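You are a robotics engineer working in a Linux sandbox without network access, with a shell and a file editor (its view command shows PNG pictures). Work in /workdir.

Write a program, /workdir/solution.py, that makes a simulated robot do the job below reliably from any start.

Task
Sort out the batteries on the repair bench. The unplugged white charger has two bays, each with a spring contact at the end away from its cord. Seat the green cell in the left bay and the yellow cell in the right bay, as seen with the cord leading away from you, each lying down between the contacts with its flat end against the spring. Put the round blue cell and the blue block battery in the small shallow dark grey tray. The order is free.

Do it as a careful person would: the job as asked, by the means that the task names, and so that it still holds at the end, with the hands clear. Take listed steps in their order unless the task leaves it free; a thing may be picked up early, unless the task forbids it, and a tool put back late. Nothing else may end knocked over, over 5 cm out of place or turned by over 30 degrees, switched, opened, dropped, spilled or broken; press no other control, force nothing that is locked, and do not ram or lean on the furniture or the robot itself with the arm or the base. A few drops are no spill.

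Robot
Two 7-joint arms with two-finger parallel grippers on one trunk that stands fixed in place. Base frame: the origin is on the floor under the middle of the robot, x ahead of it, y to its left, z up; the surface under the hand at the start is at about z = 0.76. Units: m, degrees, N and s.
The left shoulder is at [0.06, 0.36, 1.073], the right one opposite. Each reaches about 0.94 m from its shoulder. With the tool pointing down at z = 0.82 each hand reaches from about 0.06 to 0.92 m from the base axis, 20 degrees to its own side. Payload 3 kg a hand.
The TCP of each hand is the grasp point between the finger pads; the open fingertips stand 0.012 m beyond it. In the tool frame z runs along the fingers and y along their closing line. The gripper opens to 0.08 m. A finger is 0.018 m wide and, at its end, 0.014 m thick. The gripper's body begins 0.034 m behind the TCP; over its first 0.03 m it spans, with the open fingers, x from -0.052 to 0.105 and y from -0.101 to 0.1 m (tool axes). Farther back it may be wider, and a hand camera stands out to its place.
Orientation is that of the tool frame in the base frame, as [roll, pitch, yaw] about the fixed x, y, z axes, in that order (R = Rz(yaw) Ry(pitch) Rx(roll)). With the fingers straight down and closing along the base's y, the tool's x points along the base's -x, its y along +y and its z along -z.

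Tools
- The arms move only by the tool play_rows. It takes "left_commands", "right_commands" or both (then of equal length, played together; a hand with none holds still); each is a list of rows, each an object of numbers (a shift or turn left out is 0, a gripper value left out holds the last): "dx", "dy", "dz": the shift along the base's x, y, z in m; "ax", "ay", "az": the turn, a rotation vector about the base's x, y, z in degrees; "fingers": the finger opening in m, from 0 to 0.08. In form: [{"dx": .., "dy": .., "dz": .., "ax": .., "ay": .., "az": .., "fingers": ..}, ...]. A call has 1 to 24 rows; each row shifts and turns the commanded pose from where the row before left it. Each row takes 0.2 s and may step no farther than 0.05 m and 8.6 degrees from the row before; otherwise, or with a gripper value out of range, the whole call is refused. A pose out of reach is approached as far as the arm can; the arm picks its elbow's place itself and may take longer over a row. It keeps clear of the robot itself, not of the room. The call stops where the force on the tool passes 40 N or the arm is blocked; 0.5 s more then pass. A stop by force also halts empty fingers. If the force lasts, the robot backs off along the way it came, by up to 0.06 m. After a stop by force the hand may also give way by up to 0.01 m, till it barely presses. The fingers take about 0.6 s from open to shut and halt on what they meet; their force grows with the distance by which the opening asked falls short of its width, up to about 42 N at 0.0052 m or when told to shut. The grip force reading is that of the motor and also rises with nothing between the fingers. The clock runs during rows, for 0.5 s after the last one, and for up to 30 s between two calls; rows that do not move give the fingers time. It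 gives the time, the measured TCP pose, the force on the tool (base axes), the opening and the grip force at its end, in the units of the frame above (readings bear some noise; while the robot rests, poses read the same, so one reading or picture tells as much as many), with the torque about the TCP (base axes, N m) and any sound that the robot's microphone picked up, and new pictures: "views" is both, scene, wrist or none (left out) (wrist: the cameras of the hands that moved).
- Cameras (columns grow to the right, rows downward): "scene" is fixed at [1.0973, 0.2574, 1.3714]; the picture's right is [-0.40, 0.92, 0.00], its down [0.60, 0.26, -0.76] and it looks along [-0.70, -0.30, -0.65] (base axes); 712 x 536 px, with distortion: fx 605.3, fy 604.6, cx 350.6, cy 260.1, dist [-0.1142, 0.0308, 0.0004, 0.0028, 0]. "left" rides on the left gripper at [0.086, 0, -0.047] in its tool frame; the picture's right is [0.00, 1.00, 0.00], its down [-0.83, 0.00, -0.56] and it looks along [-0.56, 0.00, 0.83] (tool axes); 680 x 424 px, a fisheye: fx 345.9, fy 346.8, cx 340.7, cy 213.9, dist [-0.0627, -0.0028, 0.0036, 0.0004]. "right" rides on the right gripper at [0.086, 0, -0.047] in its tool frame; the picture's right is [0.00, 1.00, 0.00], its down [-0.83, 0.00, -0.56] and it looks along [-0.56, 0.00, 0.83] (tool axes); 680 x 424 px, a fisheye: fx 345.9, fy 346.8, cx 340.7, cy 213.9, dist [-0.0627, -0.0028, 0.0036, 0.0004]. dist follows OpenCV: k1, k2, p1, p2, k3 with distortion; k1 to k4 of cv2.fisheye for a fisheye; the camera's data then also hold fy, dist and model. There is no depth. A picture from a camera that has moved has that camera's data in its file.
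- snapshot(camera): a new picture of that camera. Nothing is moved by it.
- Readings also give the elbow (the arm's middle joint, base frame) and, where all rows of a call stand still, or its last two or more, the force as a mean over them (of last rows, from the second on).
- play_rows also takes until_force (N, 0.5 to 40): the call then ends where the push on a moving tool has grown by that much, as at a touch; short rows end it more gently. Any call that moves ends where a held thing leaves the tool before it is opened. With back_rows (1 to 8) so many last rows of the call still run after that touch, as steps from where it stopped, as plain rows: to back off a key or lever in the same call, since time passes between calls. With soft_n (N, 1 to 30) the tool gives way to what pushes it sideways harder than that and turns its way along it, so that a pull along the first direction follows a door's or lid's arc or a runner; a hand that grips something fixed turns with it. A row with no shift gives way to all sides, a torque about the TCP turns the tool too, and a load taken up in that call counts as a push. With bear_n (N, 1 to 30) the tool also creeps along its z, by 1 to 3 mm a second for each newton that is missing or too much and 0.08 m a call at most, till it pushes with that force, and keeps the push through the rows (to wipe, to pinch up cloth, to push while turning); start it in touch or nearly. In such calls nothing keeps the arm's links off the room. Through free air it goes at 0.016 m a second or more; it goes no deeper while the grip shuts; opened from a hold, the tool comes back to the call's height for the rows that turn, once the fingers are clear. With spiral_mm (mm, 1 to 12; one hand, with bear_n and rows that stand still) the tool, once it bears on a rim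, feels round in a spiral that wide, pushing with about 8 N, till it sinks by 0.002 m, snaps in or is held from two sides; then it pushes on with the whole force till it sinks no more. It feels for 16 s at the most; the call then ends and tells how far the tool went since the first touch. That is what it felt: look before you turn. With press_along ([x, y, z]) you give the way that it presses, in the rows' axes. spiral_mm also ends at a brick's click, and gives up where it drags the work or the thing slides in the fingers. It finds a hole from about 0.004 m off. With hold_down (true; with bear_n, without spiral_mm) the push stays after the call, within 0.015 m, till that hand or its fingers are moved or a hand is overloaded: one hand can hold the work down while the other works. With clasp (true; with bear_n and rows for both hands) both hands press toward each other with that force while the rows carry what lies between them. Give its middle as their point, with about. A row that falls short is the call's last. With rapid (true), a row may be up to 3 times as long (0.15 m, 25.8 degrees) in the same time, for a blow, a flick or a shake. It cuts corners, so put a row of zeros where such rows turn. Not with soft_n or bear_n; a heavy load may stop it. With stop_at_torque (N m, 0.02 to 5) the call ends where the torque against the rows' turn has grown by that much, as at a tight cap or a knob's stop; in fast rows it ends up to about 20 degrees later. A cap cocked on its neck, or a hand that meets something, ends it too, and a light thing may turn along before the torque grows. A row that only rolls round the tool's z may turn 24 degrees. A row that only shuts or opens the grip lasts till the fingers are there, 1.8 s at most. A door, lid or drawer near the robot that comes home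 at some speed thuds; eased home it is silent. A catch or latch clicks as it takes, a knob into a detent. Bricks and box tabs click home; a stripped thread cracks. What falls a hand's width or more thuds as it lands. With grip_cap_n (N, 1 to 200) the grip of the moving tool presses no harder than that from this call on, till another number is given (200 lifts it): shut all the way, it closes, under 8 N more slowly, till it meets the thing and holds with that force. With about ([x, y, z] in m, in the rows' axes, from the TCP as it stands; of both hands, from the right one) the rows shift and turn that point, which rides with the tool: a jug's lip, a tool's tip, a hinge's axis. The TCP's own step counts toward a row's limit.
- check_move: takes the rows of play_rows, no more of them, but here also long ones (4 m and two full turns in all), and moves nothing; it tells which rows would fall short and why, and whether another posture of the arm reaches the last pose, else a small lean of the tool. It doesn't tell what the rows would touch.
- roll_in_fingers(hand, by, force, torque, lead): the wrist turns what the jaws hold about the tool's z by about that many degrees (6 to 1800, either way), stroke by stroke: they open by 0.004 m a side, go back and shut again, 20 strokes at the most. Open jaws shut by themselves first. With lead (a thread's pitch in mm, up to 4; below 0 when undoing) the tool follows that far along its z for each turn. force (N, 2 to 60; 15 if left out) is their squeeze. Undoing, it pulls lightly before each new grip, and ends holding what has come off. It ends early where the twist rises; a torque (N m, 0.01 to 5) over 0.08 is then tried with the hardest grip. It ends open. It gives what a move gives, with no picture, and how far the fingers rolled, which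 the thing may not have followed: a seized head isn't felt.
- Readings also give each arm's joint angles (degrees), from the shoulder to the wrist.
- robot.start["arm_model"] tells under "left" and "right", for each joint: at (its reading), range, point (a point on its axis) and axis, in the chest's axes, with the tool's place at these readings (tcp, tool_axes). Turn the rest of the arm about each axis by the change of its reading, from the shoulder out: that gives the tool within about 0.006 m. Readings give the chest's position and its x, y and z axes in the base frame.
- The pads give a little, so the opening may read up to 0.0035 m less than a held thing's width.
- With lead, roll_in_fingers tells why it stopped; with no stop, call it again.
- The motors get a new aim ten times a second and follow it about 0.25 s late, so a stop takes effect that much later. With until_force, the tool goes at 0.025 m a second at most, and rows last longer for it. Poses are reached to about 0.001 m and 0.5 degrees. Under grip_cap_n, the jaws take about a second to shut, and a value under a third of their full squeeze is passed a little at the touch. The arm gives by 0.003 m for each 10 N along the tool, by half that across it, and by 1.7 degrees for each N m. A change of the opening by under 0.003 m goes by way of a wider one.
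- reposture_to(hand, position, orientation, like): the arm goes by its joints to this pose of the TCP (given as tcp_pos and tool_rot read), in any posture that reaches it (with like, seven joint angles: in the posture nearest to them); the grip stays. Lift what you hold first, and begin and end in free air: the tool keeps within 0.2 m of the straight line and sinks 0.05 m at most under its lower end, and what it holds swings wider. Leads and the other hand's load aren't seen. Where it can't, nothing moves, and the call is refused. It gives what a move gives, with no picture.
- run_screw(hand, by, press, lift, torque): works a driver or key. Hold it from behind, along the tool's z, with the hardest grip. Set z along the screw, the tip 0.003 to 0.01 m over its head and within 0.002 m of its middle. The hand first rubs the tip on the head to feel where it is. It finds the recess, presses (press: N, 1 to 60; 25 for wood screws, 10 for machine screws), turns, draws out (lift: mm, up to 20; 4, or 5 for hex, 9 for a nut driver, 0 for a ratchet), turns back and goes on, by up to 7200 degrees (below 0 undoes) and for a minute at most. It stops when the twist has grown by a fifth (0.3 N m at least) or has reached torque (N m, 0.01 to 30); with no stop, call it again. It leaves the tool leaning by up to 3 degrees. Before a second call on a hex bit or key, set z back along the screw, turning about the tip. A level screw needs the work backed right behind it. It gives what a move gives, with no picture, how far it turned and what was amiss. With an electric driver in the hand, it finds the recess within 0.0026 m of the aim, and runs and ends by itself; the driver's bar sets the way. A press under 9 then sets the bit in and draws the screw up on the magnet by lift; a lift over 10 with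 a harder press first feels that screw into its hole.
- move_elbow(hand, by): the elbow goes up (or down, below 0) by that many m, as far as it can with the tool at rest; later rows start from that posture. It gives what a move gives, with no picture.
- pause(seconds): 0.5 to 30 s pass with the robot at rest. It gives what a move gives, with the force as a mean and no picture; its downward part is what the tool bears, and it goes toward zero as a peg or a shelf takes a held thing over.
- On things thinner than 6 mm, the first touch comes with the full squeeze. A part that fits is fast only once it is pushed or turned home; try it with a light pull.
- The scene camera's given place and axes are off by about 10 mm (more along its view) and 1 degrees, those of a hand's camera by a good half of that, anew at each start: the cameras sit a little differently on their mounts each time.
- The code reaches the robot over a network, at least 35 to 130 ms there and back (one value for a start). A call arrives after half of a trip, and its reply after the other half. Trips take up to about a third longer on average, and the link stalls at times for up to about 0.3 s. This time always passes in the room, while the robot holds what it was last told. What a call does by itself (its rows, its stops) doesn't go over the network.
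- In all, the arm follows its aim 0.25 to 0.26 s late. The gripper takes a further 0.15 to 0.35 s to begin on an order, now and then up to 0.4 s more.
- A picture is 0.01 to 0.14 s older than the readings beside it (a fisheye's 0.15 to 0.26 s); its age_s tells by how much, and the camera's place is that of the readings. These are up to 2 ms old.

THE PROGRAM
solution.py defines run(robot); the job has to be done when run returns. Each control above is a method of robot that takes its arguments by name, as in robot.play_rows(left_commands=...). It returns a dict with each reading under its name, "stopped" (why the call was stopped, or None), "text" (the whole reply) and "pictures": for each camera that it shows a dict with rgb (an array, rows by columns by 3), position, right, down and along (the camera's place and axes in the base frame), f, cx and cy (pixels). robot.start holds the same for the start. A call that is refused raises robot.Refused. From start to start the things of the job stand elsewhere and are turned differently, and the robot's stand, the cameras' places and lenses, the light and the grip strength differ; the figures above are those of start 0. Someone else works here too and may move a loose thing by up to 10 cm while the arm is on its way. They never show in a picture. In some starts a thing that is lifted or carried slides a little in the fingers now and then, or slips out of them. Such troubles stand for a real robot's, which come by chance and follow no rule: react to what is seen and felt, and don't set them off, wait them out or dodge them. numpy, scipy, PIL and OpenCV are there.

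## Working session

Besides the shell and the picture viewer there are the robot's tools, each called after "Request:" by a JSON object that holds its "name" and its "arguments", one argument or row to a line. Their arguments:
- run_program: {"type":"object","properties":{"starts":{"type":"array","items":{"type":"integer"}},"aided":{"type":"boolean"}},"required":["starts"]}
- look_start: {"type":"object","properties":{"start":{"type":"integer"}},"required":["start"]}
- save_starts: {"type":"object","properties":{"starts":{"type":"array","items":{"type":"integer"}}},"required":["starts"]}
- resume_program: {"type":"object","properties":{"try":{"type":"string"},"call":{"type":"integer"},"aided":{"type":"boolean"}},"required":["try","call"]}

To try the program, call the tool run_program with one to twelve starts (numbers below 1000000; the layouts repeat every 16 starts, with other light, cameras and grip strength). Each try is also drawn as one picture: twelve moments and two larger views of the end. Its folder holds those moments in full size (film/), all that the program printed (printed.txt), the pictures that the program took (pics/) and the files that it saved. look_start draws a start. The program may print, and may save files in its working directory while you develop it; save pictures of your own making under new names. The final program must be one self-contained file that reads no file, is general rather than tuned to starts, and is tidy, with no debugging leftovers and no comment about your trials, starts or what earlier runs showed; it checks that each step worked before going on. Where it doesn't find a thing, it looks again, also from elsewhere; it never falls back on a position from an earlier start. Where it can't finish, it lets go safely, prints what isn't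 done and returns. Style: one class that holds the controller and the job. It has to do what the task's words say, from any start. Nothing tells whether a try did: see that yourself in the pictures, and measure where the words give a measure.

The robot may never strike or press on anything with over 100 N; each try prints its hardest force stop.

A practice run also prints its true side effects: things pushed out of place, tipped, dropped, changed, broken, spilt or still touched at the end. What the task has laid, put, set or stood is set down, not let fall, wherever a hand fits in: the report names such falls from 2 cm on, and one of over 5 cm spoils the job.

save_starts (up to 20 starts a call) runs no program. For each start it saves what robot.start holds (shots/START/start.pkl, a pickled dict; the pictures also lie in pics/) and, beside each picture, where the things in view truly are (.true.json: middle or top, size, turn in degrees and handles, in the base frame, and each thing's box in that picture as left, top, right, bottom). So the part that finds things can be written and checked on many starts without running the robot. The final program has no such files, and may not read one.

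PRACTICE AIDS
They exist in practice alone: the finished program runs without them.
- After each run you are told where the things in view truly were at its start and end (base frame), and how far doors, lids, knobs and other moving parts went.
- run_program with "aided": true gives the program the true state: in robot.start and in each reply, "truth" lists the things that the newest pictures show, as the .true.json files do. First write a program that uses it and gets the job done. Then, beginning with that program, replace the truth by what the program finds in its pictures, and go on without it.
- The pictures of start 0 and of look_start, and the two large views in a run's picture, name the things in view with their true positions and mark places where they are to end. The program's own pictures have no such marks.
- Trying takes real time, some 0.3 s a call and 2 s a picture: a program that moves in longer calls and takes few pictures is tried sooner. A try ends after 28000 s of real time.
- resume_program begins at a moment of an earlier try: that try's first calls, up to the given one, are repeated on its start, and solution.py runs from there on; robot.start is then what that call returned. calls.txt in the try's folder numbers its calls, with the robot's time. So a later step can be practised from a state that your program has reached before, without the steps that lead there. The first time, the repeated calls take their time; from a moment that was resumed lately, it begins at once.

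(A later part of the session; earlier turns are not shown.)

```bash
cd /workdir && cat p1_vision.py
```

```text
"""Sorts the batteries on the repair bench.

The hand cameras are calibrated on the charger, and every thing is located by fitting its
outline. A cell enters its bay button first: the button is set against the fixed contact, the
flat end is lowered down the spring's ramp, and the shut fingertips press the cell home. The
blue batteries are set down in the tray by touch.

Lengths are in metres and angles in degrees. A pose is a 4 x 4 matrix in the base frame.
"""
from itertools import product
from types import SimpleNamespace

import cv2
import numpy as np
from numpy.linalg import inv, norm
from scipy.optimize import least_squares
from scipy.spatial.transform import Rotation

MM = 0.001
BENCH_Z = 0.76

# The loose things. A cell's x axis runs from its flat end to its button.
CELL_RADIUS = 7.1 * MM
CELL_SIZE = np.array([49.3, 14.2, 14.2]) * MM
BUTTON_X = 25.85 * MM
BLOCK_SIZE = np.array([26.5, 17.5, 45.5]) * MM
BLOCK_TERMINALS = 3 * MM
TRAY_SIZE = np.array([100, 70, 12]) * MM
TRAY_INSIDE = np.array([47, 32]) * MM
TRAY_FLOOR = 4 * MM
GREEN, YELLOW, BLUE, BLOCK, TRAY = "green cell", "yellow cell", "blue cell", "block battery", "tray"
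CELLS = (GREEN, YELLOW, BLUE)
COLOUR = {GREEN: "green", YELLOW: "yellow", BLUE: "blue", BLOCK: "blue", TRAY: "grey"}
SIZES = {GREEN: [CELL_SIZE], YELLOW: [CELL_SIZE], BLUE: [CELL_SIZE], TRAY: [TRAY_SIZE],
         BLOCK: [BLOCK_SIZE, BLOCK_SIZE[[2, 0, 1]], BLOCK_SIZE[[2, 1, 0]]]}

# The charger, as boxes. Its origin is on the deck between the bays, and x points to the cord.
DECK = 26 * MM
BAY_Y = {GREEN: 25 * MM, YELLOW: -25 * MM}
CONTACT_X = 25.25 * MM
CHARGER_BODY = np.array([[[-43, -57.5, -26], [87, 57.5, 0]]]) * MM
CHARGER_BLACK = np.array(
    [[[43.3, -32.1, 0], [77.1, 41.6, 0.2]],
     [[27.6, -44.5, 0], [31.1, 44.5, 10.2]],
     [[-35.3, -44.5, 0], [-32.6, 44.5, 7.1]]]
    + [[[-26.1, y - 1.05, 0], [27.6, y + 1.05, 4.3]] for y in (-35.7, -14.25, 14.25, 35.7)]) * MM
CHARGER_METAL = np.array(
    [[[25.2, y - 6, 0], [29.2, y + 6, 12.3]] for y in (-25, 25)]
    + [[[-28.5, y - 6, 0], [-21.5, y + 6, 16.6]] for y in (-25, 25)]) * MM

# The hand, as boxes in the tool frame. The finger's are measured from its pad.
FINGER = np.array([[[-9, 0, -8], [9, 14, 12]], [[-10.5, 3, -36], [10.5, 27, -12]]]) * MM
HAND = np.array([[[-32, -104, -125], [32, 104, -34]],
                 [[-53, -22, -85], [-32, 22, -34]],
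                 [[32, -20, -75], [108, 20, -34]],
                 [[-60, -70, -250], [60, 70, -110]]]) * MM
WIDE = 0.08


# ---------------------------------------------------------------- geometry

def frame(position=(0, 0, 0), turn=(0, 0, 0)):
    """The pose with this position and this rotation vector."""
    pose = np.eye(4)
    pose[:3, :3] = cv2.Rodrigues(np.radians(np.asarray(turn, float)))[0]
    pose[:3, 3] = position
    return pose


def transform(pose, points):
    return np.asarray(points) @ pose[:3, :3].T + pose[:3, 3]


def raised(pose, height):
    return frame((0, 0, height)) @ pose


def nudged(pose, change, axes=np.eye(3)):
    """The pose shifted and turned about its own origin, along the given axes."""
    result = frame(turn=axes @ change[3:]) @ pose
    result[:3, 3] = pose[:3, 3] + axes @ change[:3]
    return result


def difference(start, end):
    """The shift and the rotation vector that lead from one pose to another."""
    turn = Rotation.from_matrix(end[:3, :3] @ start[:3, :3].T).as_rotvec(degrees=True)
    return end[:3, 3] - start[:3, 3], turn


def bearing(vector):
    return np.degrees(np.arctan2(vector[1], vector[0]))


def wrapped(angle):
    return (angle + 180) % 360 - 180


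def unit(vectors):
    return vectors / (norm(vectors, axis=-1, keepdims=True) + 1e-12)


def box_points(boxes, spacing):
    """Points all over the faces of some boxes."""
    points = []
    for low, high in boxes:
        ticks = [np.linspace(a, b, int(np.ceil((b - a) / spacing)) + 1) for a, b in zip(low, high)]
        grid = np.stack(np.meshgrid(*ticks), -1).reshape(-1, 3)
        points.append(grid[((grid == low) | (grid == high)).any(1)])
    return np.vstack(points)


FINGER_POINTS = np.vstack([box_points(FINGER[:1], 3.6 * MM), box_points(FINGER[1:], 8 * MM)])
HAND_POINTS = np.vstack([box_points(HAND[:3], 14 * MM), box_points(HAND[3:], 30 * MM)])
CHARGER_POINTS = box_points(np.vstack([CHARGER_BODY, CHARGER_BLACK, CHARGER_METAL]), 30 * MM)


def fingers_at(opening):
    """The points of the two fingers at this opening."""
    finger = FINGER_POINTS + (0, opening / 2, 0)
    return finger, finger * (1, -1, 1)


def make_thing(name, size, pose):
    """A loose thing, with the corner points whose hull is its outline."""
    if name in CELLS:
        angles = np.linspace(0, 2 * np.pi, 24, endpoint=False)
        rings = product((-1, 1), ((0, 0.6 * MM), (0.6 * MM, 0)))
        corners = [(end * (size[0] / 2 - back), (CELL_RADIUS - inset) * np.cos(angle),
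                    (CELL_RADIUS - inset) * np.sin(angle))
                   for end, (back, inset) in rings for angle in angles]
    else:
        corners = [(size / 2 - bevel) * signs for signs in product((-1, 1), repeat=3)
                   for bevel in ((1.5 * MM, 0, 0), (0, 1.5 * MM, 0))]
    return SimpleNamespace(name=name, size=size, pose=pose, corners=np.array(corners),
                           button_known=False)


def moved_to(thing, pose):
    return SimpleNamespace(**{**vars(thing), "pose": pose})


def corners_of(thing):
    return transform(thing.pose, thing.corners)


def rays_hit(origin, rays, boxes):
    """Whether each ray from the origin meets any of the boxes."""
    with np.errstate(all="ignore"):
        spans = (boxes - origin) / rays[:, None, None, :]
    near, far = spans.min(2).max(2), spans.max(2).min(2)
    return ((near <= far) & (far > 0)).any(1)


def solve(residuals, spread):
    """The change, within about the given spread, that robustly minimises pixel residuals."""
    spread = np.asarray(spread, float)
    basis = np.diag(spread)[:, spread > 0]
    fit = least_squares(lambda x: np.r_[residuals(basis @ (x - 1)), 0.5 * (x - 1)],
                        np.ones(basis.shape[1]), loss="soft_l1", f_scale=0.5,
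                        diff_step=1e-4, ftol=1e-4, max_nfev=30)
    return basis @ (fit.x - 1)


# ---------------------------------------------------------------- pictures

def lens_gain(picture, angle):
    return np.polyval(np.r_[picture["dist"][3::-1], 1], angle ** 2)


def project(view, points):
    """The pixels of points, through the fisheye lens."""
    picture = view.picture
    local = (np.asarray(points) - view.pose[:3, 3]) @ view.pose[:3, :3]
    radius = np.hypot(local[..., 0], local[..., 1]) + 1e-12
    angle = np.arctan2(radius, local[..., 2])
    scale = angle * lens_gain(picture, angle) / radius
    return (local[..., :2] * scale[..., None] * (picture["f"], picture["fy"])
            + (picture["cx"], picture["cy"]))


def pixel_rays(view, pixels):
    """The directions, in the base frame, in which pixels look."""
    picture = view.picture
    flat = (pixels - (picture["cx"], picture["cy"])) / (picture["f"], picture["fy"])
    angle = radius = norm(flat, axis=-1)
    for _ in range(8):
        angle = radius / lens_gain(picture, angle)
    return np.c_[unit(flat) * np.sin(angle)[:, None], np.cos(angle)] @ view.pose[:3, :3].T


def sample(image, pixels):
    """The image's values on a grid of pixels; zero outside of it."""
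    pixels = np.clip(pixels, -9, 9999).astype(np.float32)
    return cv2.remap(image.astype(np.float32, copy=False), pixels[..., 0], pixels[..., 1],
                     cv2.INTER_LINEAR)


def disc(radius):
    return cv2.getStructuringElement(cv2.MORPH_ELLIPSE, (2 * radius + 1, 2 * radius + 1))


def grown(mask, radius):
    return cv2.dilate(mask.astype(np.uint8), disc(radius)) > 0


def hull_mask(view, pixels):
    mask = np.zeros(view.rgb.shape[:2], np.uint8)
    hull = cv2.convexHull(np.round(np.clip(pixels, -2000, 2000) * 16).astype(np.int32))
    return cv2.fillConvexPoly(mask, hull, 1, shift=4) > 0


def tangent_axes(direction):
    """Three orthogonal columns, the last of them along the direction."""
    across = unit(np.cross(direction, np.eye(3)[np.argmin(abs(direction))]))
    return np.c_[across, np.cross(direction, across), direction]


def flatten(rays, axes):
    """Where rays cut the plane at unit distance along the last of the axes."""
    local = rays @ axes
    return local[:, :2] / np.maximum(local[:, 2:], 1e-3)


def hull_order(points):
    return cv2.convexHull(points.astype(np.float32), returnPoints=False)[:, 0]


def silhouette(view, points):
    """The pixels that the convex body with these points covers."""
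    rays = points - view.pose[:3, 3]
    rim = points[hull_order(flatten(rays, tangent_axes(unit(rays.mean(0)))))]
    rim = np.linspace(rim, np.roll(rim, -1, 0), 6, endpoint=False, axis=1).reshape(-1, 3)
    outline = np.round(np.clip(project(view, rim), -2000, 2000) * 16).astype(np.int32)
    return cv2.fillPoly(np.zeros(view.rgb.shape[:2], np.uint8), [outline], 1, shift=4) > 0


def colour_masks(rgb, clear):
    """Sorts the pixels by their tint relative to the bench's wood, whatever the light."""
    logs = np.log(cv2.GaussianBlur(rgb, (0, 0), 0.8) + 4)
    tint = np.dstack([logs[..., 0] - logs[..., 1], logs[..., 2] - logs[..., 1]])
    wood = np.array([0.28, -0.58])
    tints = tint[clear][::7]
    for width in (0.25, 0.12):
        near = norm(tints - wood, axis=1) < width
        if near.any():
            wood = np.median(tints[near], axis=0)
    red, blue = np.moveaxis(tint - wood, -1, 0)
    return {"wood": (abs(red) < 0.14) & (abs(blue) < 0.23),
            "green": (red < -0.36) & (blue < -0.75 * red - 0.2),
            "yellow": (blue < -0.27) & (abs(red) < 0.22),
            "blue": (blue > 0.66) & (red < -0.33),
            "grey": (blue > 0.23) & (blue < 0.62) & (red < -0.08) & (red > -0.38)}


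def make_view(picture, mount, tool, opening):
    """A hand camera's picture, with its corrected pose and the pixels that show the room."""
    given = frame(picture["position"])
    axes = np.c_[picture["right"], picture["down"], picture["along"]]
    given[:3, :3] = Rotation.from_matrix(axes).as_matrix()
    view = SimpleNamespace(picture=picture, rgb=picture["rgb"].astype(np.float32), tool=tool,
                           pose=given if mount is None else given @ mount)
    rows, columns = np.indices(view.rgb.shape[:2])
    view.clear = np.hypot(columns - picture["cx"], rows - picture["cy"]) < 0.98 * picture["f"]
    view.clear[[0, -1]] = view.clear[:, [0, -1]] = False
    for finger in fingers_at(opening):
        shape = silhouette(view, transform(tool, finger))
        view.clear &= ~grown(shape, 25 if mount is None else 5)
    view.masks = colour_masks(view.rgb, view.clear)
    return view


def seen_from(view, pose):
    return SimpleNamespace(**{**vars(view), "pose": pose})


# ---------------------------------------------------------------- finding the loose things

def trace_blob(view, pixels, clear):
    """The convex outline of a patch of colour, to a fraction of a pixel, where it is in view."""
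    hull = cv2.convexHull(pixels)
    area = hull_mask(view, pixels)
    pixels = pixels[::max(1, len(pixels) // 150)]
    on_hull = np.array([cv2.pointPolygonTest(hull, (float(x), float(y)), True) < 1.8
                        for x, y in pixels])
    pixels = pixels[on_hull & ~grown(~clear, 3)[pixels[:, 1], pixels[:, 0]]]
    if len(pixels) < 16:
        return None
    down, right = np.gradient(cv2.GaussianBlur(area.astype(np.float32), (0, 0), 2))
    outward = -unit(np.dstack([right, down])[pixels[:, 1], pixels[:, 0]])
    edge = pixels + 0.5 * outward
    steps = np.linspace(-2.5, 2.5, 11)
    for _ in range(2):
        colours = sample(view.rgb, edge[:, None] + steps[:, None] * outward[:, None])
        colours = colours - colours[:, :1]
        contrast = colours[:, -1:]
        outside = (colours * contrast).sum(2) / ((contrast ** 2).sum(2) + 1e-6)
        edge = edge + 5.5 * (0.5 - np.clip(outside, 0, 1).mean(1))[:, None] * outward
    rays = pixel_rays(view, edge)
    axes = tangent_axes(unit(rays.mean(0)))
    return SimpleNamespace(view=view, area=area, clear=clear, axes=axes, edge=flatten(rays, axes))


def find_blobs(view, name, clear):
    """The outlines of all solid patches of a thing's colour."""
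    mask = (view.masks[COLOUR[name]] & clear).astype(np.uint8)
    mask = cv2.morphologyEx(mask, cv2.MORPH_CLOSE, disc(2))
    mask = cv2.morphologyEx(mask, cv2.MORPH_OPEN, disc(4 if name == TRAY else 1))
    contours = cv2.findContours(mask, cv2.RETR_EXTERNAL, cv2.CHAIN_APPROX_NONE)[0]
    smallest = 900 if name == TRAY else 110
    blobs = [trace_blob(view, contour[:, 0], clear) for contour in contours
             if cv2.contourArea(contour) > max(smallest, cv2.contourArea(cv2.convexHull(contour)) / 3)]
    return [blob for blob in blobs if blob]


def outline_errors(blob, points):
    """How many pixels each edge point of a blob lies outside the body with these points."""
    flat = flatten(points - blob.view.pose[:3, 3], blob.axes)
    rim = flat[hull_order(flat)]
    outward = unit(np.roll(rim, -1, 0) - rim)[:, ::-1] * (1, -1)
    return (blob.edge @ outward.T - (rim * outward).sum(1)).max(1) * blob.view.picture["f"]


def fit_thing(thing, blobs, spread, axes=np.eye(3)):
    """The thing, moved so that its outline lies on the blobs."""
    def residuals(change):
        points = transform(nudged(thing.pose, change, axes), thing.corners)
        return np.concatenate([outline_errors(blob, points) for blob in blobs])

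    return moved_to(thing, nudged(thing.pose, solve(residuals, spread), axes))


def agreement(thing, blob):
    """From 0 to 1: how well a thing in this pose explains a blob."""
    points = corners_of(thing)
    shape = silhouette(blob.view, points)
    if (shape & blob.clear).sum() < 0.35 * shape.sum():
        return 0.0
    overlap = (shape & blob.area & blob.clear).sum() / ((shape | blob.area) & blob.clear).sum()
    on_edge = np.mean(abs(outline_errors(blob, points)) < 1 + 0.012 * np.sqrt(shape.sum()))
    return min(overlap, 0.25 + 0.75 * on_edge)


def explain_blob(name, blob):
    """The best resting pose of a thing for a blob, with its agreement."""
    eye, ray = blob.view.pose[:3, 3], blob.axes[:, 2]
    best = (0.0, None)
    if ray[2] > -0.3:
        return best
    for size in SIZES[name]:
        rest = BENCH_Z + size[2] / 2
        place = eye + ray * (rest - eye[2]) / ray[2]
        thing = make_thing(name, size, frame(place))
        guesses = [moved_to(thing, frame(place, (0, 0, yaw))) for yaw in range(0, 180, 15)]
        misfit = np.array([abs(outline_errors(blob, corners_of(guess))).mean() for guess in guesses])
        dips = np.flatnonzero((misfit <= np.roll(misfit, 1)) & (misfit <= np.roll(misfit, -1)))
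        for index in dips:
            guess = guesses[index]
            if not 0.4 < blob.area.sum() / (silhouette(blob.view, corners_of(guess)).sum() + 1) < 3:
                continue
            guess = fit_thing(guess, [blob], (0.03, 0.03, 0, 0, 0, 30))
            guess = fit_thing(guess, [blob], (0.03, 0.03, 0.004, 0, 0, 30))
            height = guess.pose[2, 3] - rest
            slack = 0.002 + 0.05 * (eye[2] - rest)
            if -slack < height < slack + (0 if name == TRAY else 0.045):
                best = max(best, (agreement(guess, blob) - abs(height), guess), key=lambda b: b[0])
    return best


def button_contrast(view, cell):
    """How much the middle of the end that faces the camera differs in tint from its rim."""
    end = np.sign((view.pose[:3, 3] - cell.pose[:3, 3]) @ cell.pose[:3, 0])

    def tint(proud, radii, angles):
        points = [(end * (cell.size[0] / 2 + proud), radius * np.cos(angle), radius * np.sin(angle))
                  for radius in radii for angle in np.radians(angles)]
        colour = sample(view.rgb, project(view, transform(cell.pose, points))[None])[0].mean(0)
        return np.log(colour + 4) - np.log(colour + 4).mean()

    middle = tint(0.8 * MM, (0.7 * MM, 1.6 * MM), range(0, 360, 45))
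    rim = tint(0, (4.7 * MM, 5.5 * MM), range(-15, 196, 15))
    return (rim - middle) @ unit(rim)


# ---------------------------------------------------------------- finding the charger

def guess_charger(view):
    """The pose in which the charger's top best matches the picture, seen as from above."""
    step = 2.5 * MM
    x, y = np.meshgrid(np.arange(0.3, 1.1, step), np.arange(-0.6, 0.6, step))
    pixels = project(view, np.dstack([x, y, np.full_like(x, BENCH_Z + DECK)]))
    brightness = view.rgb[..., 1] / np.median(view.rgb[..., 1][view.clear])
    white = sample(np.minimum(brightness, 1) ** 2 * (view.masks["grey"] & view.clear), pixels)
    half = 34
    window = np.dstack(np.meshgrid(*[np.arange(-half, half + 1) * step] * 2, 0)).reshape(-1, 3)
    middle = CHARGER_BODY[0].mean(0) * (1, 1, 0)
    best = (-np.inf, None)
    for yaw in range(0, 360, 6):
        local = transform(frame(middle, (0, 0, -yaw)), window)[:, None, :2]
        body, black = [((local > boxes[:, 0, :2] - MM) & (local < boxes[:, 1, :2] + MM)).all(2).any(1)
                       for boxes in (CHARGER_BODY, CHARGER_BLACK)]
        pattern = (body & ~black).reshape(2 * half + 1, -1).astype(np.float32)
        pattern = cv2.GaussianBlur(pattern, (0, 0), 1.2)
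        scores = cv2.matchTemplate(white, pattern - pattern.mean(), cv2.TM_CCORR)
        _, score, _, (column, row) = cv2.minMaxLoc(scores)
        place = (x[0, column + half], y[row + half, 0], BENCH_Z + DECK)
        best = max(best, (score, frame(place, (0, 0, yaw)) @ frame(-middle)), key=lambda b: b[0])
    return best[1]


def charger_edges(view, charger):
    """The points at which black parts stand out against the white deck, and the way to the white."""
    eye = transform(inv(charger), view.pose[:3, 3])
    edges = []
    for box, axis, ends in product(CHARGER_BLACK, range(3), product((0, 1), repeat=2)):
        others = [k for k in range(3) if k != axis]
        point, out = np.zeros(3), np.zeros(3)
        point[others], out[others] = box[ends, others], 2 * np.array(ends) - 1
        if ((eye - point) * out > 0).sum() == 1:
            for point[axis] in np.arange(box[0, axis] + MM, box[1, axis] - MM, 2 * MM):
                edges.append((point.copy(), np.eye(3)[axis], out))
    points, along, out = np.swapaxes(edges, 0, 1)
    rays = points - eye
    across = unit(np.cross(rays, along))
    across *= (np.sign((across * out).sum(1)) * norm(rays, axis=1) / view.picture["f"])[:, None]
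    usable = ~rays_hit(eye, rays - 2 * across, CHARGER_METAL)
    for beside in (rays + 0.5 * across, rays + 3 * across):
        deck = (eye - beside * eye[2] / beside[:, 2:])[:, :2]
        usable &= ~rays_hit(eye, beside, np.vstack([CHARGER_BLACK, CHARGER_METAL]))
        usable &= ((deck > CHARGER_BODY[0, 0, :2] + 4 * MM)
                   & (deck < CHARGER_BODY[0, 1, :2] - 4 * MM)).all(1)
    pixels, ahead, aside = [project(view, transform(charger, points + offset))
                            for offset in (0, along * MM, across)]
    normals = unit(ahead - pixels)[:, ::-1] * (1, -1)
    normals *= np.sign((normals * (aside - pixels)).sum(1))[:, None]
    covered = grown(~view.clear | view.masks["green"] | view.masks["yellow"], 4)
    usable &= sample(~covered, pixels[None])[0] > 0.99
    return points[usable], pixels[usable], normals[usable]


def match_edges(view, charger, reach):
    """Looks for each edge point of the charger within so many pixels of where it should be."""
    points, pixels, normals = charger_edges(view, charger)
    if len(points) < 40:
        return None
    steps = np.arange(-reach - 2, reach + 2.1, 0.25)
    line = pixels[:, None] + steps[:, None] * normals[:, None]
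    sideways = (normals[:, ::-1] * (1, -1))[:, None]
    grey = view.rgb.mean(2)
    profile = np.mean([sample(grey, line + k * sideways) for k in (-1, 0, 1)], axis=0)
    profile = cv2.GaussianBlur(profile, (9, 1), 1.6)
    slope = profile[:, 10:-6] - profile[:, 6:-10]
    peaks = (slope >= np.roll(slope, 1, 1)) & (slope >= np.roll(slope, -1, 1))
    peaks[:, [0, -1]] = False
    strength = peaks * slope / (profile[:, :-16] + 10)
    offsets, found = steps[8:-8][strength.argmax(1)], strength.max(1) > 0.12
    return SimpleNamespace(points=points[found], normals=normals[found],
                           pixels=(pixels + offsets[:, None] * normals)[found],
                           share=np.mean(found & (abs(offsets) < 1.3)))


def edge_errors(view, charger, match):
    offsets = project(view, transform(charger, match.points)) - match.pixels
    errors = (offsets * match.normals).sum(1)
    return errors - np.clip(errors.sum() / max(len(errors), 1), -0.4, 0.4)


def fit_charger(view, charger, spread):
    """The charger's pose near a guess, from its edges; None if the picture does not bear it out."""
    pixels_per_mm = view.picture["f"] * MM / norm(view.pose[:3, 3] - charger[:3, 3])
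    pose = charger
    for reach in (7, 4, 2, 1):
        match = match_edges(view, pose, max(2, round(reach * pixels_per_mm)))
        if match is None:
            return None
        change = solve(lambda c: edge_errors(view, nudged(charger, c), match), spread)
        pose = nudged(charger, change)
    match = match_edges(view, pose, 3)
    return pose if match and match.share > 0.6 else None


def fit_mount(views, sightings):
    """The correction of a camera's mount under which its sightings of the charger agree.

    Gives the correction, the charger's pose and the error that remains, in pixels.
    """
    matches = [match_edges(view, pose, 2) for view, pose in zip(views, sightings)]
    start = frame((*sightings[0][:2, 3], BENCH_Z + DECK), (0, 0, bearing(sightings[0][:, 0])))

    def errors(change):
        mount, charger = frame(change[:3], change[3:6]), nudged(start, change[6:])
        return [edge_errors(seen_from(view, view.pose @ mount), charger, match)
                for view, match in zip(views, matches)]

    change = solve(lambda c: np.concatenate(errors(c)),
                   (0.01, 0.01, 0.01, 1, 1, 1, 0.02, 0.02, 0, 0, 0, 3))
    worst = max(np.median(abs(error)) for error in errors(change))
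    return frame(change[:3], change[3:6]), nudged(start, change[6:]), worst
```

```bash
cd /workdir && cat base.py e4.py t1.py
```

```text
import numpy as np, pickle, time
from scipy.spatial.transform import Rotation as Rot

def down(yaw=0.0, pitch=0.0):
    """tool x points along yaw+180; pitch>0 lowers the tool's +x end"""
    R0 = np.diag([-1.0, 1.0, -1.0])
    return Rot.from_euler('z', yaw, degrees=True).as_matrix() @ R0 @ Rot.from_euler('y', -pitch, degrees=True).as_matrix()

class B:
    def __init__(s, robot):
        s.r = robot; s.last = robot.start; s.cmd = {}; s.log = []
        s.truth = robot.start.get('truth')
        for h in ('left', 'right'): s.cmd[h] = s.pose(h)
    def pose(s, h):
        return np.array(s.last[h + '_tcp_pos'], float), Rot.from_euler('xyz', s.last[h + '_tool_rot'], degrees=True).as_matrix()
    def rows(s, h, p, R, step=0.04, turn=8.0, fingers=None):
        p0, R0 = s.pose(h)
        d = np.array(p) - p0; rv = Rot.from_matrix(R @ R0.T).as_rotvec(degrees=True)
        n = int(max(1, np.ceil(np.linalg.norm(d) / step), np.ceil(np.linalg.norm(rv) / turn)))
        row = dict(zip(('dx', 'dy', 'dz', 'ax', 'ay', 'az'), map(float, np.r_[d, rv] / n)))
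        if fingers is not None: row['fingers'] = fingers
        s.cmd[h] = (np.array(p, float), R)
        return [dict(row) for _ in range(n)]
    def play(s, h, rows, **k):
        for i in range(0, len(rows), 24):
            s.last = s.r.play_rows(**{h + '_commands': rows[i:i + 24]}, **k)
            if s.last.get('truth'): s.truth = s.last['truth']
            ex = {k: v for k, v in s.last.items() if k not in s.r.start and 'mean force' not in k and 'joints allow' not in k}
            if ex: print('   EXTRA', ex)
            if s.last['stopped']:
                print('STOP', s.last['stopped']); break
        return s.last
    def move(s, h, p, R=None, step=0.04, turn=8.0, fingers=None, still=0, **k):
        if R is None: R = s.cmd[h][1]
        return s.play(h, s.rows(h, p, R, step, turn, fingers) + [{}] * still, **k)
    def grip(s, h, w, **k):
        return s.play(h, [{'fingers': w}], **k)
    def show(s, h, tag=''):
        l = s.last
        print(tag, 't', l['time'], 'cmd', np.round(s.cmd[h][0], 4), 'pos', l[h + '_tcp_pos'], l[h + '_tool_rot'], 'F', l.get(h + '_mean force', l[h + '_ft_force']), 'T', l[h + '_wrist_torque'], 'w', l[h + '_grip_width'], l[h + '_gripper_force'], 'q4', l[h + '_joint angles'][3])
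    def snap(s, cam, tag=''):
        o = s.r.snapshot(camera=cam)
        if o.get('truth'): s.truth = o['truth']
        s.log.append(dict(tag=tag, cam=cam, reply=o, last={k: v for k, v in s.last.items() if k != 'pictures'}))
        return o
    def save(s):
        pickle.dump(s.log, open('log.pkl', 'wb'))
    def fine(s, h, p, R=None, **k):
        s.move(h, p, R, **k)
        for _ in range(2):
            if np.linalg.norm(s.pose(h)[0] - p) < 0.0005: break
            s.move(h, p, R)
    def things(s, name):
        return [t for t in s.truth if t['name'] == name]
    def tell(s, near):
        c = min(s.things('rechargeable cell'), key=lambda t: np.linalg.norm(np.array(t['centre']) - near))
        print('      cell', c['centre'], c['yaw'], c['tilt'], c['foot_top_z'], 'spr', [t['now'] for t in s.truth if 'spring' in t['name']], 'chg', [(t['centre'], t['yaw']) for t in s.things('battery charger')])

def run(robot):
    b = B(robot)
    h = 'right'; TH=12; depth=0.0082
    b.snap(h)
    O=np.array([0.758,-0.075,0.786])
    def tcp(pt,tilt,local):
        # pt: (x,z) mm in bay frame of the cell point local=(axial, up) mm ; tilt>0 nub up
        R=down(0,TH+tilt); a=np.radians(tilt); ax=np.array([np.cos(a),0,np.sin(a)]); up=np.array([-np.sin(a),0,np.cos(a)])
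        return O+np.array([pt[0],0,pt[1]])/1000-(local[0]*ax+local[1]*up)/1000-R[:,2]*depth,R
    def where(local):
        p,R=b.pose(h); Rc=R@down(0,TH).T
        return np.round((p+R[:,2]*depth+Rc@np.array([local[0],0,local[1]])/1000-O)*1000,1)
    def st():
        s=[t for t in b.truth if t['name']=='right spring contact'][0]; return s['now'],s['centre'][0],b.last.get('right_mean force')
    RIM=(-25.25,-7.1); NUB=(25.25,0)
    b.move(h,*tcp((-19,45),10,RIM))
    for z,x0 in((6,-22),(9,-22),(11,-22.5),(13,-23.5),(15,-24.5),(16,-25),(17,-26),(18,-26)):
        b.move(h,*tcp((-20,z),10,RIM),step=0.01)
        b.move(h,*tcp((x0,z),10,RIM))
        for i in range(10):
            b.play(h,[dict(dx=-0.0005)]+[{}]*5)
            if st()[0]>0.00005: print(z,where(RIM),st())
            if st()[0]>0.0005: break
    b.move(h,*tcp((-20,25),10,RIM))
    b.move(h,*tcp((22,25),-18,NUB))
    b.move(h,*tcp((22,11),-18,NUB),step=0.005)
    for i in range(10):
        b.play(h,[dict(dx=0.0005)]+[{}]*5); print('nub',where(NUB),st())
        if st()[2][0]<-1: break
    x=where(NUB)[0]
    for t in range(-17,1):
        b.move(h,*tcp((x,11),t,NUB),still=5); print(t,where(NUB),where(RIM),st())
        if st()[2][2]>12: break
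    b.tell(O)
    b.play(h,[dict(dz=-0.001)]*6,until_force=8); b.show(h,'down'); print(where(NUB),where(RIM)); b.tell(O)
    b.grip(h,0.024); b.show(h,'open'); b.tell(O)
    p=b.pose(h)[0]
    b.move(h,p+[0,0,0.05],still=2); b.snap(h,'after'); b.tell(p)
    b.grip(h,0)
    b.move(h,O+[0,0,0.033])
    b.play(h,[dict(dz=-0.002)]*8,until_force=12); b.show(h,'press'); b.tell(O)
    b.move(h,p+[0,0,0.05],still=2); b.snap(h,'after'); b.tell(p)
    b.save()
from p1_vision import *
import pickle,json,time,sys
def tool(d,h):
    T=frame(d[h+'_tcp_pos']); T[:3,:3]=Rotation.from_euler('xyz',d[h+'_tool_rot'],degrees=True).as_matrix(); return T
if __name__=='__main__':
  L=pickle.load(open('cal0.pkl','rb'))
  V=[make_view(l['reply']['pictures']['right'],None,tool(l['last'],'right'),0.08) for l in L[:14]]
  S=[]
  for v in V:
    t=time.time(); g=guess_charger(v); t1=time.time(); p=fit_charger(v,g,(0.02,0.02,0.01,1,1,5)); S.append(p)
    print(np.round(g[:3,3],4),round(bearing(g[:,0])),None if p is None else (np.round(p[:3,3],4),round(bearing(p[:,0]),1),round(match_edges(v,p,3).share,2)),round(t1-t,2),round(time.time()-t1,2))
  for idx in (range(14),(0,6,11),(13,6,11),(1,12,10),(2,5,9)):
    m,c,w=fit_mount([V[i] for i in idx],[S[i] for i in idx]); print(np.round(m[:3,3]*1000,2),np.round(difference(np.eye(4),m)[1],2),np.round(c[:3,3],4),round(bearing(c[:,0]),2),round(w,2))
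  m,c,w=fit_mount([V[i] for i in (0,6,11)],[S[i] for i in (0,6,11)])
  pickle.dump(m,open('m0.pkl','wb'))
  for l in L[:16]+pickle.load(open('cal0b.pkl','rb')):
    if l['cam']!='right': continue
    v=make_view(l['reply']['pictures']['right'],m,tool(l['last'],'right'),l['last']['right_grip_width']); o=[]; t=time.time()
    for n in SIZES:
        for b in find_blobs(v,n,v.clear):
            s,th=explain_blob(n,b)
            if s>0.5: o.append(f"{n[:5]} {s:.2f} {np.round(th.pose[:3,3]*1000,1)} {bearing(th.pose[:,0])%180:.0f}")
    print(round(time.time()-t,2),' | '.join(o))
```

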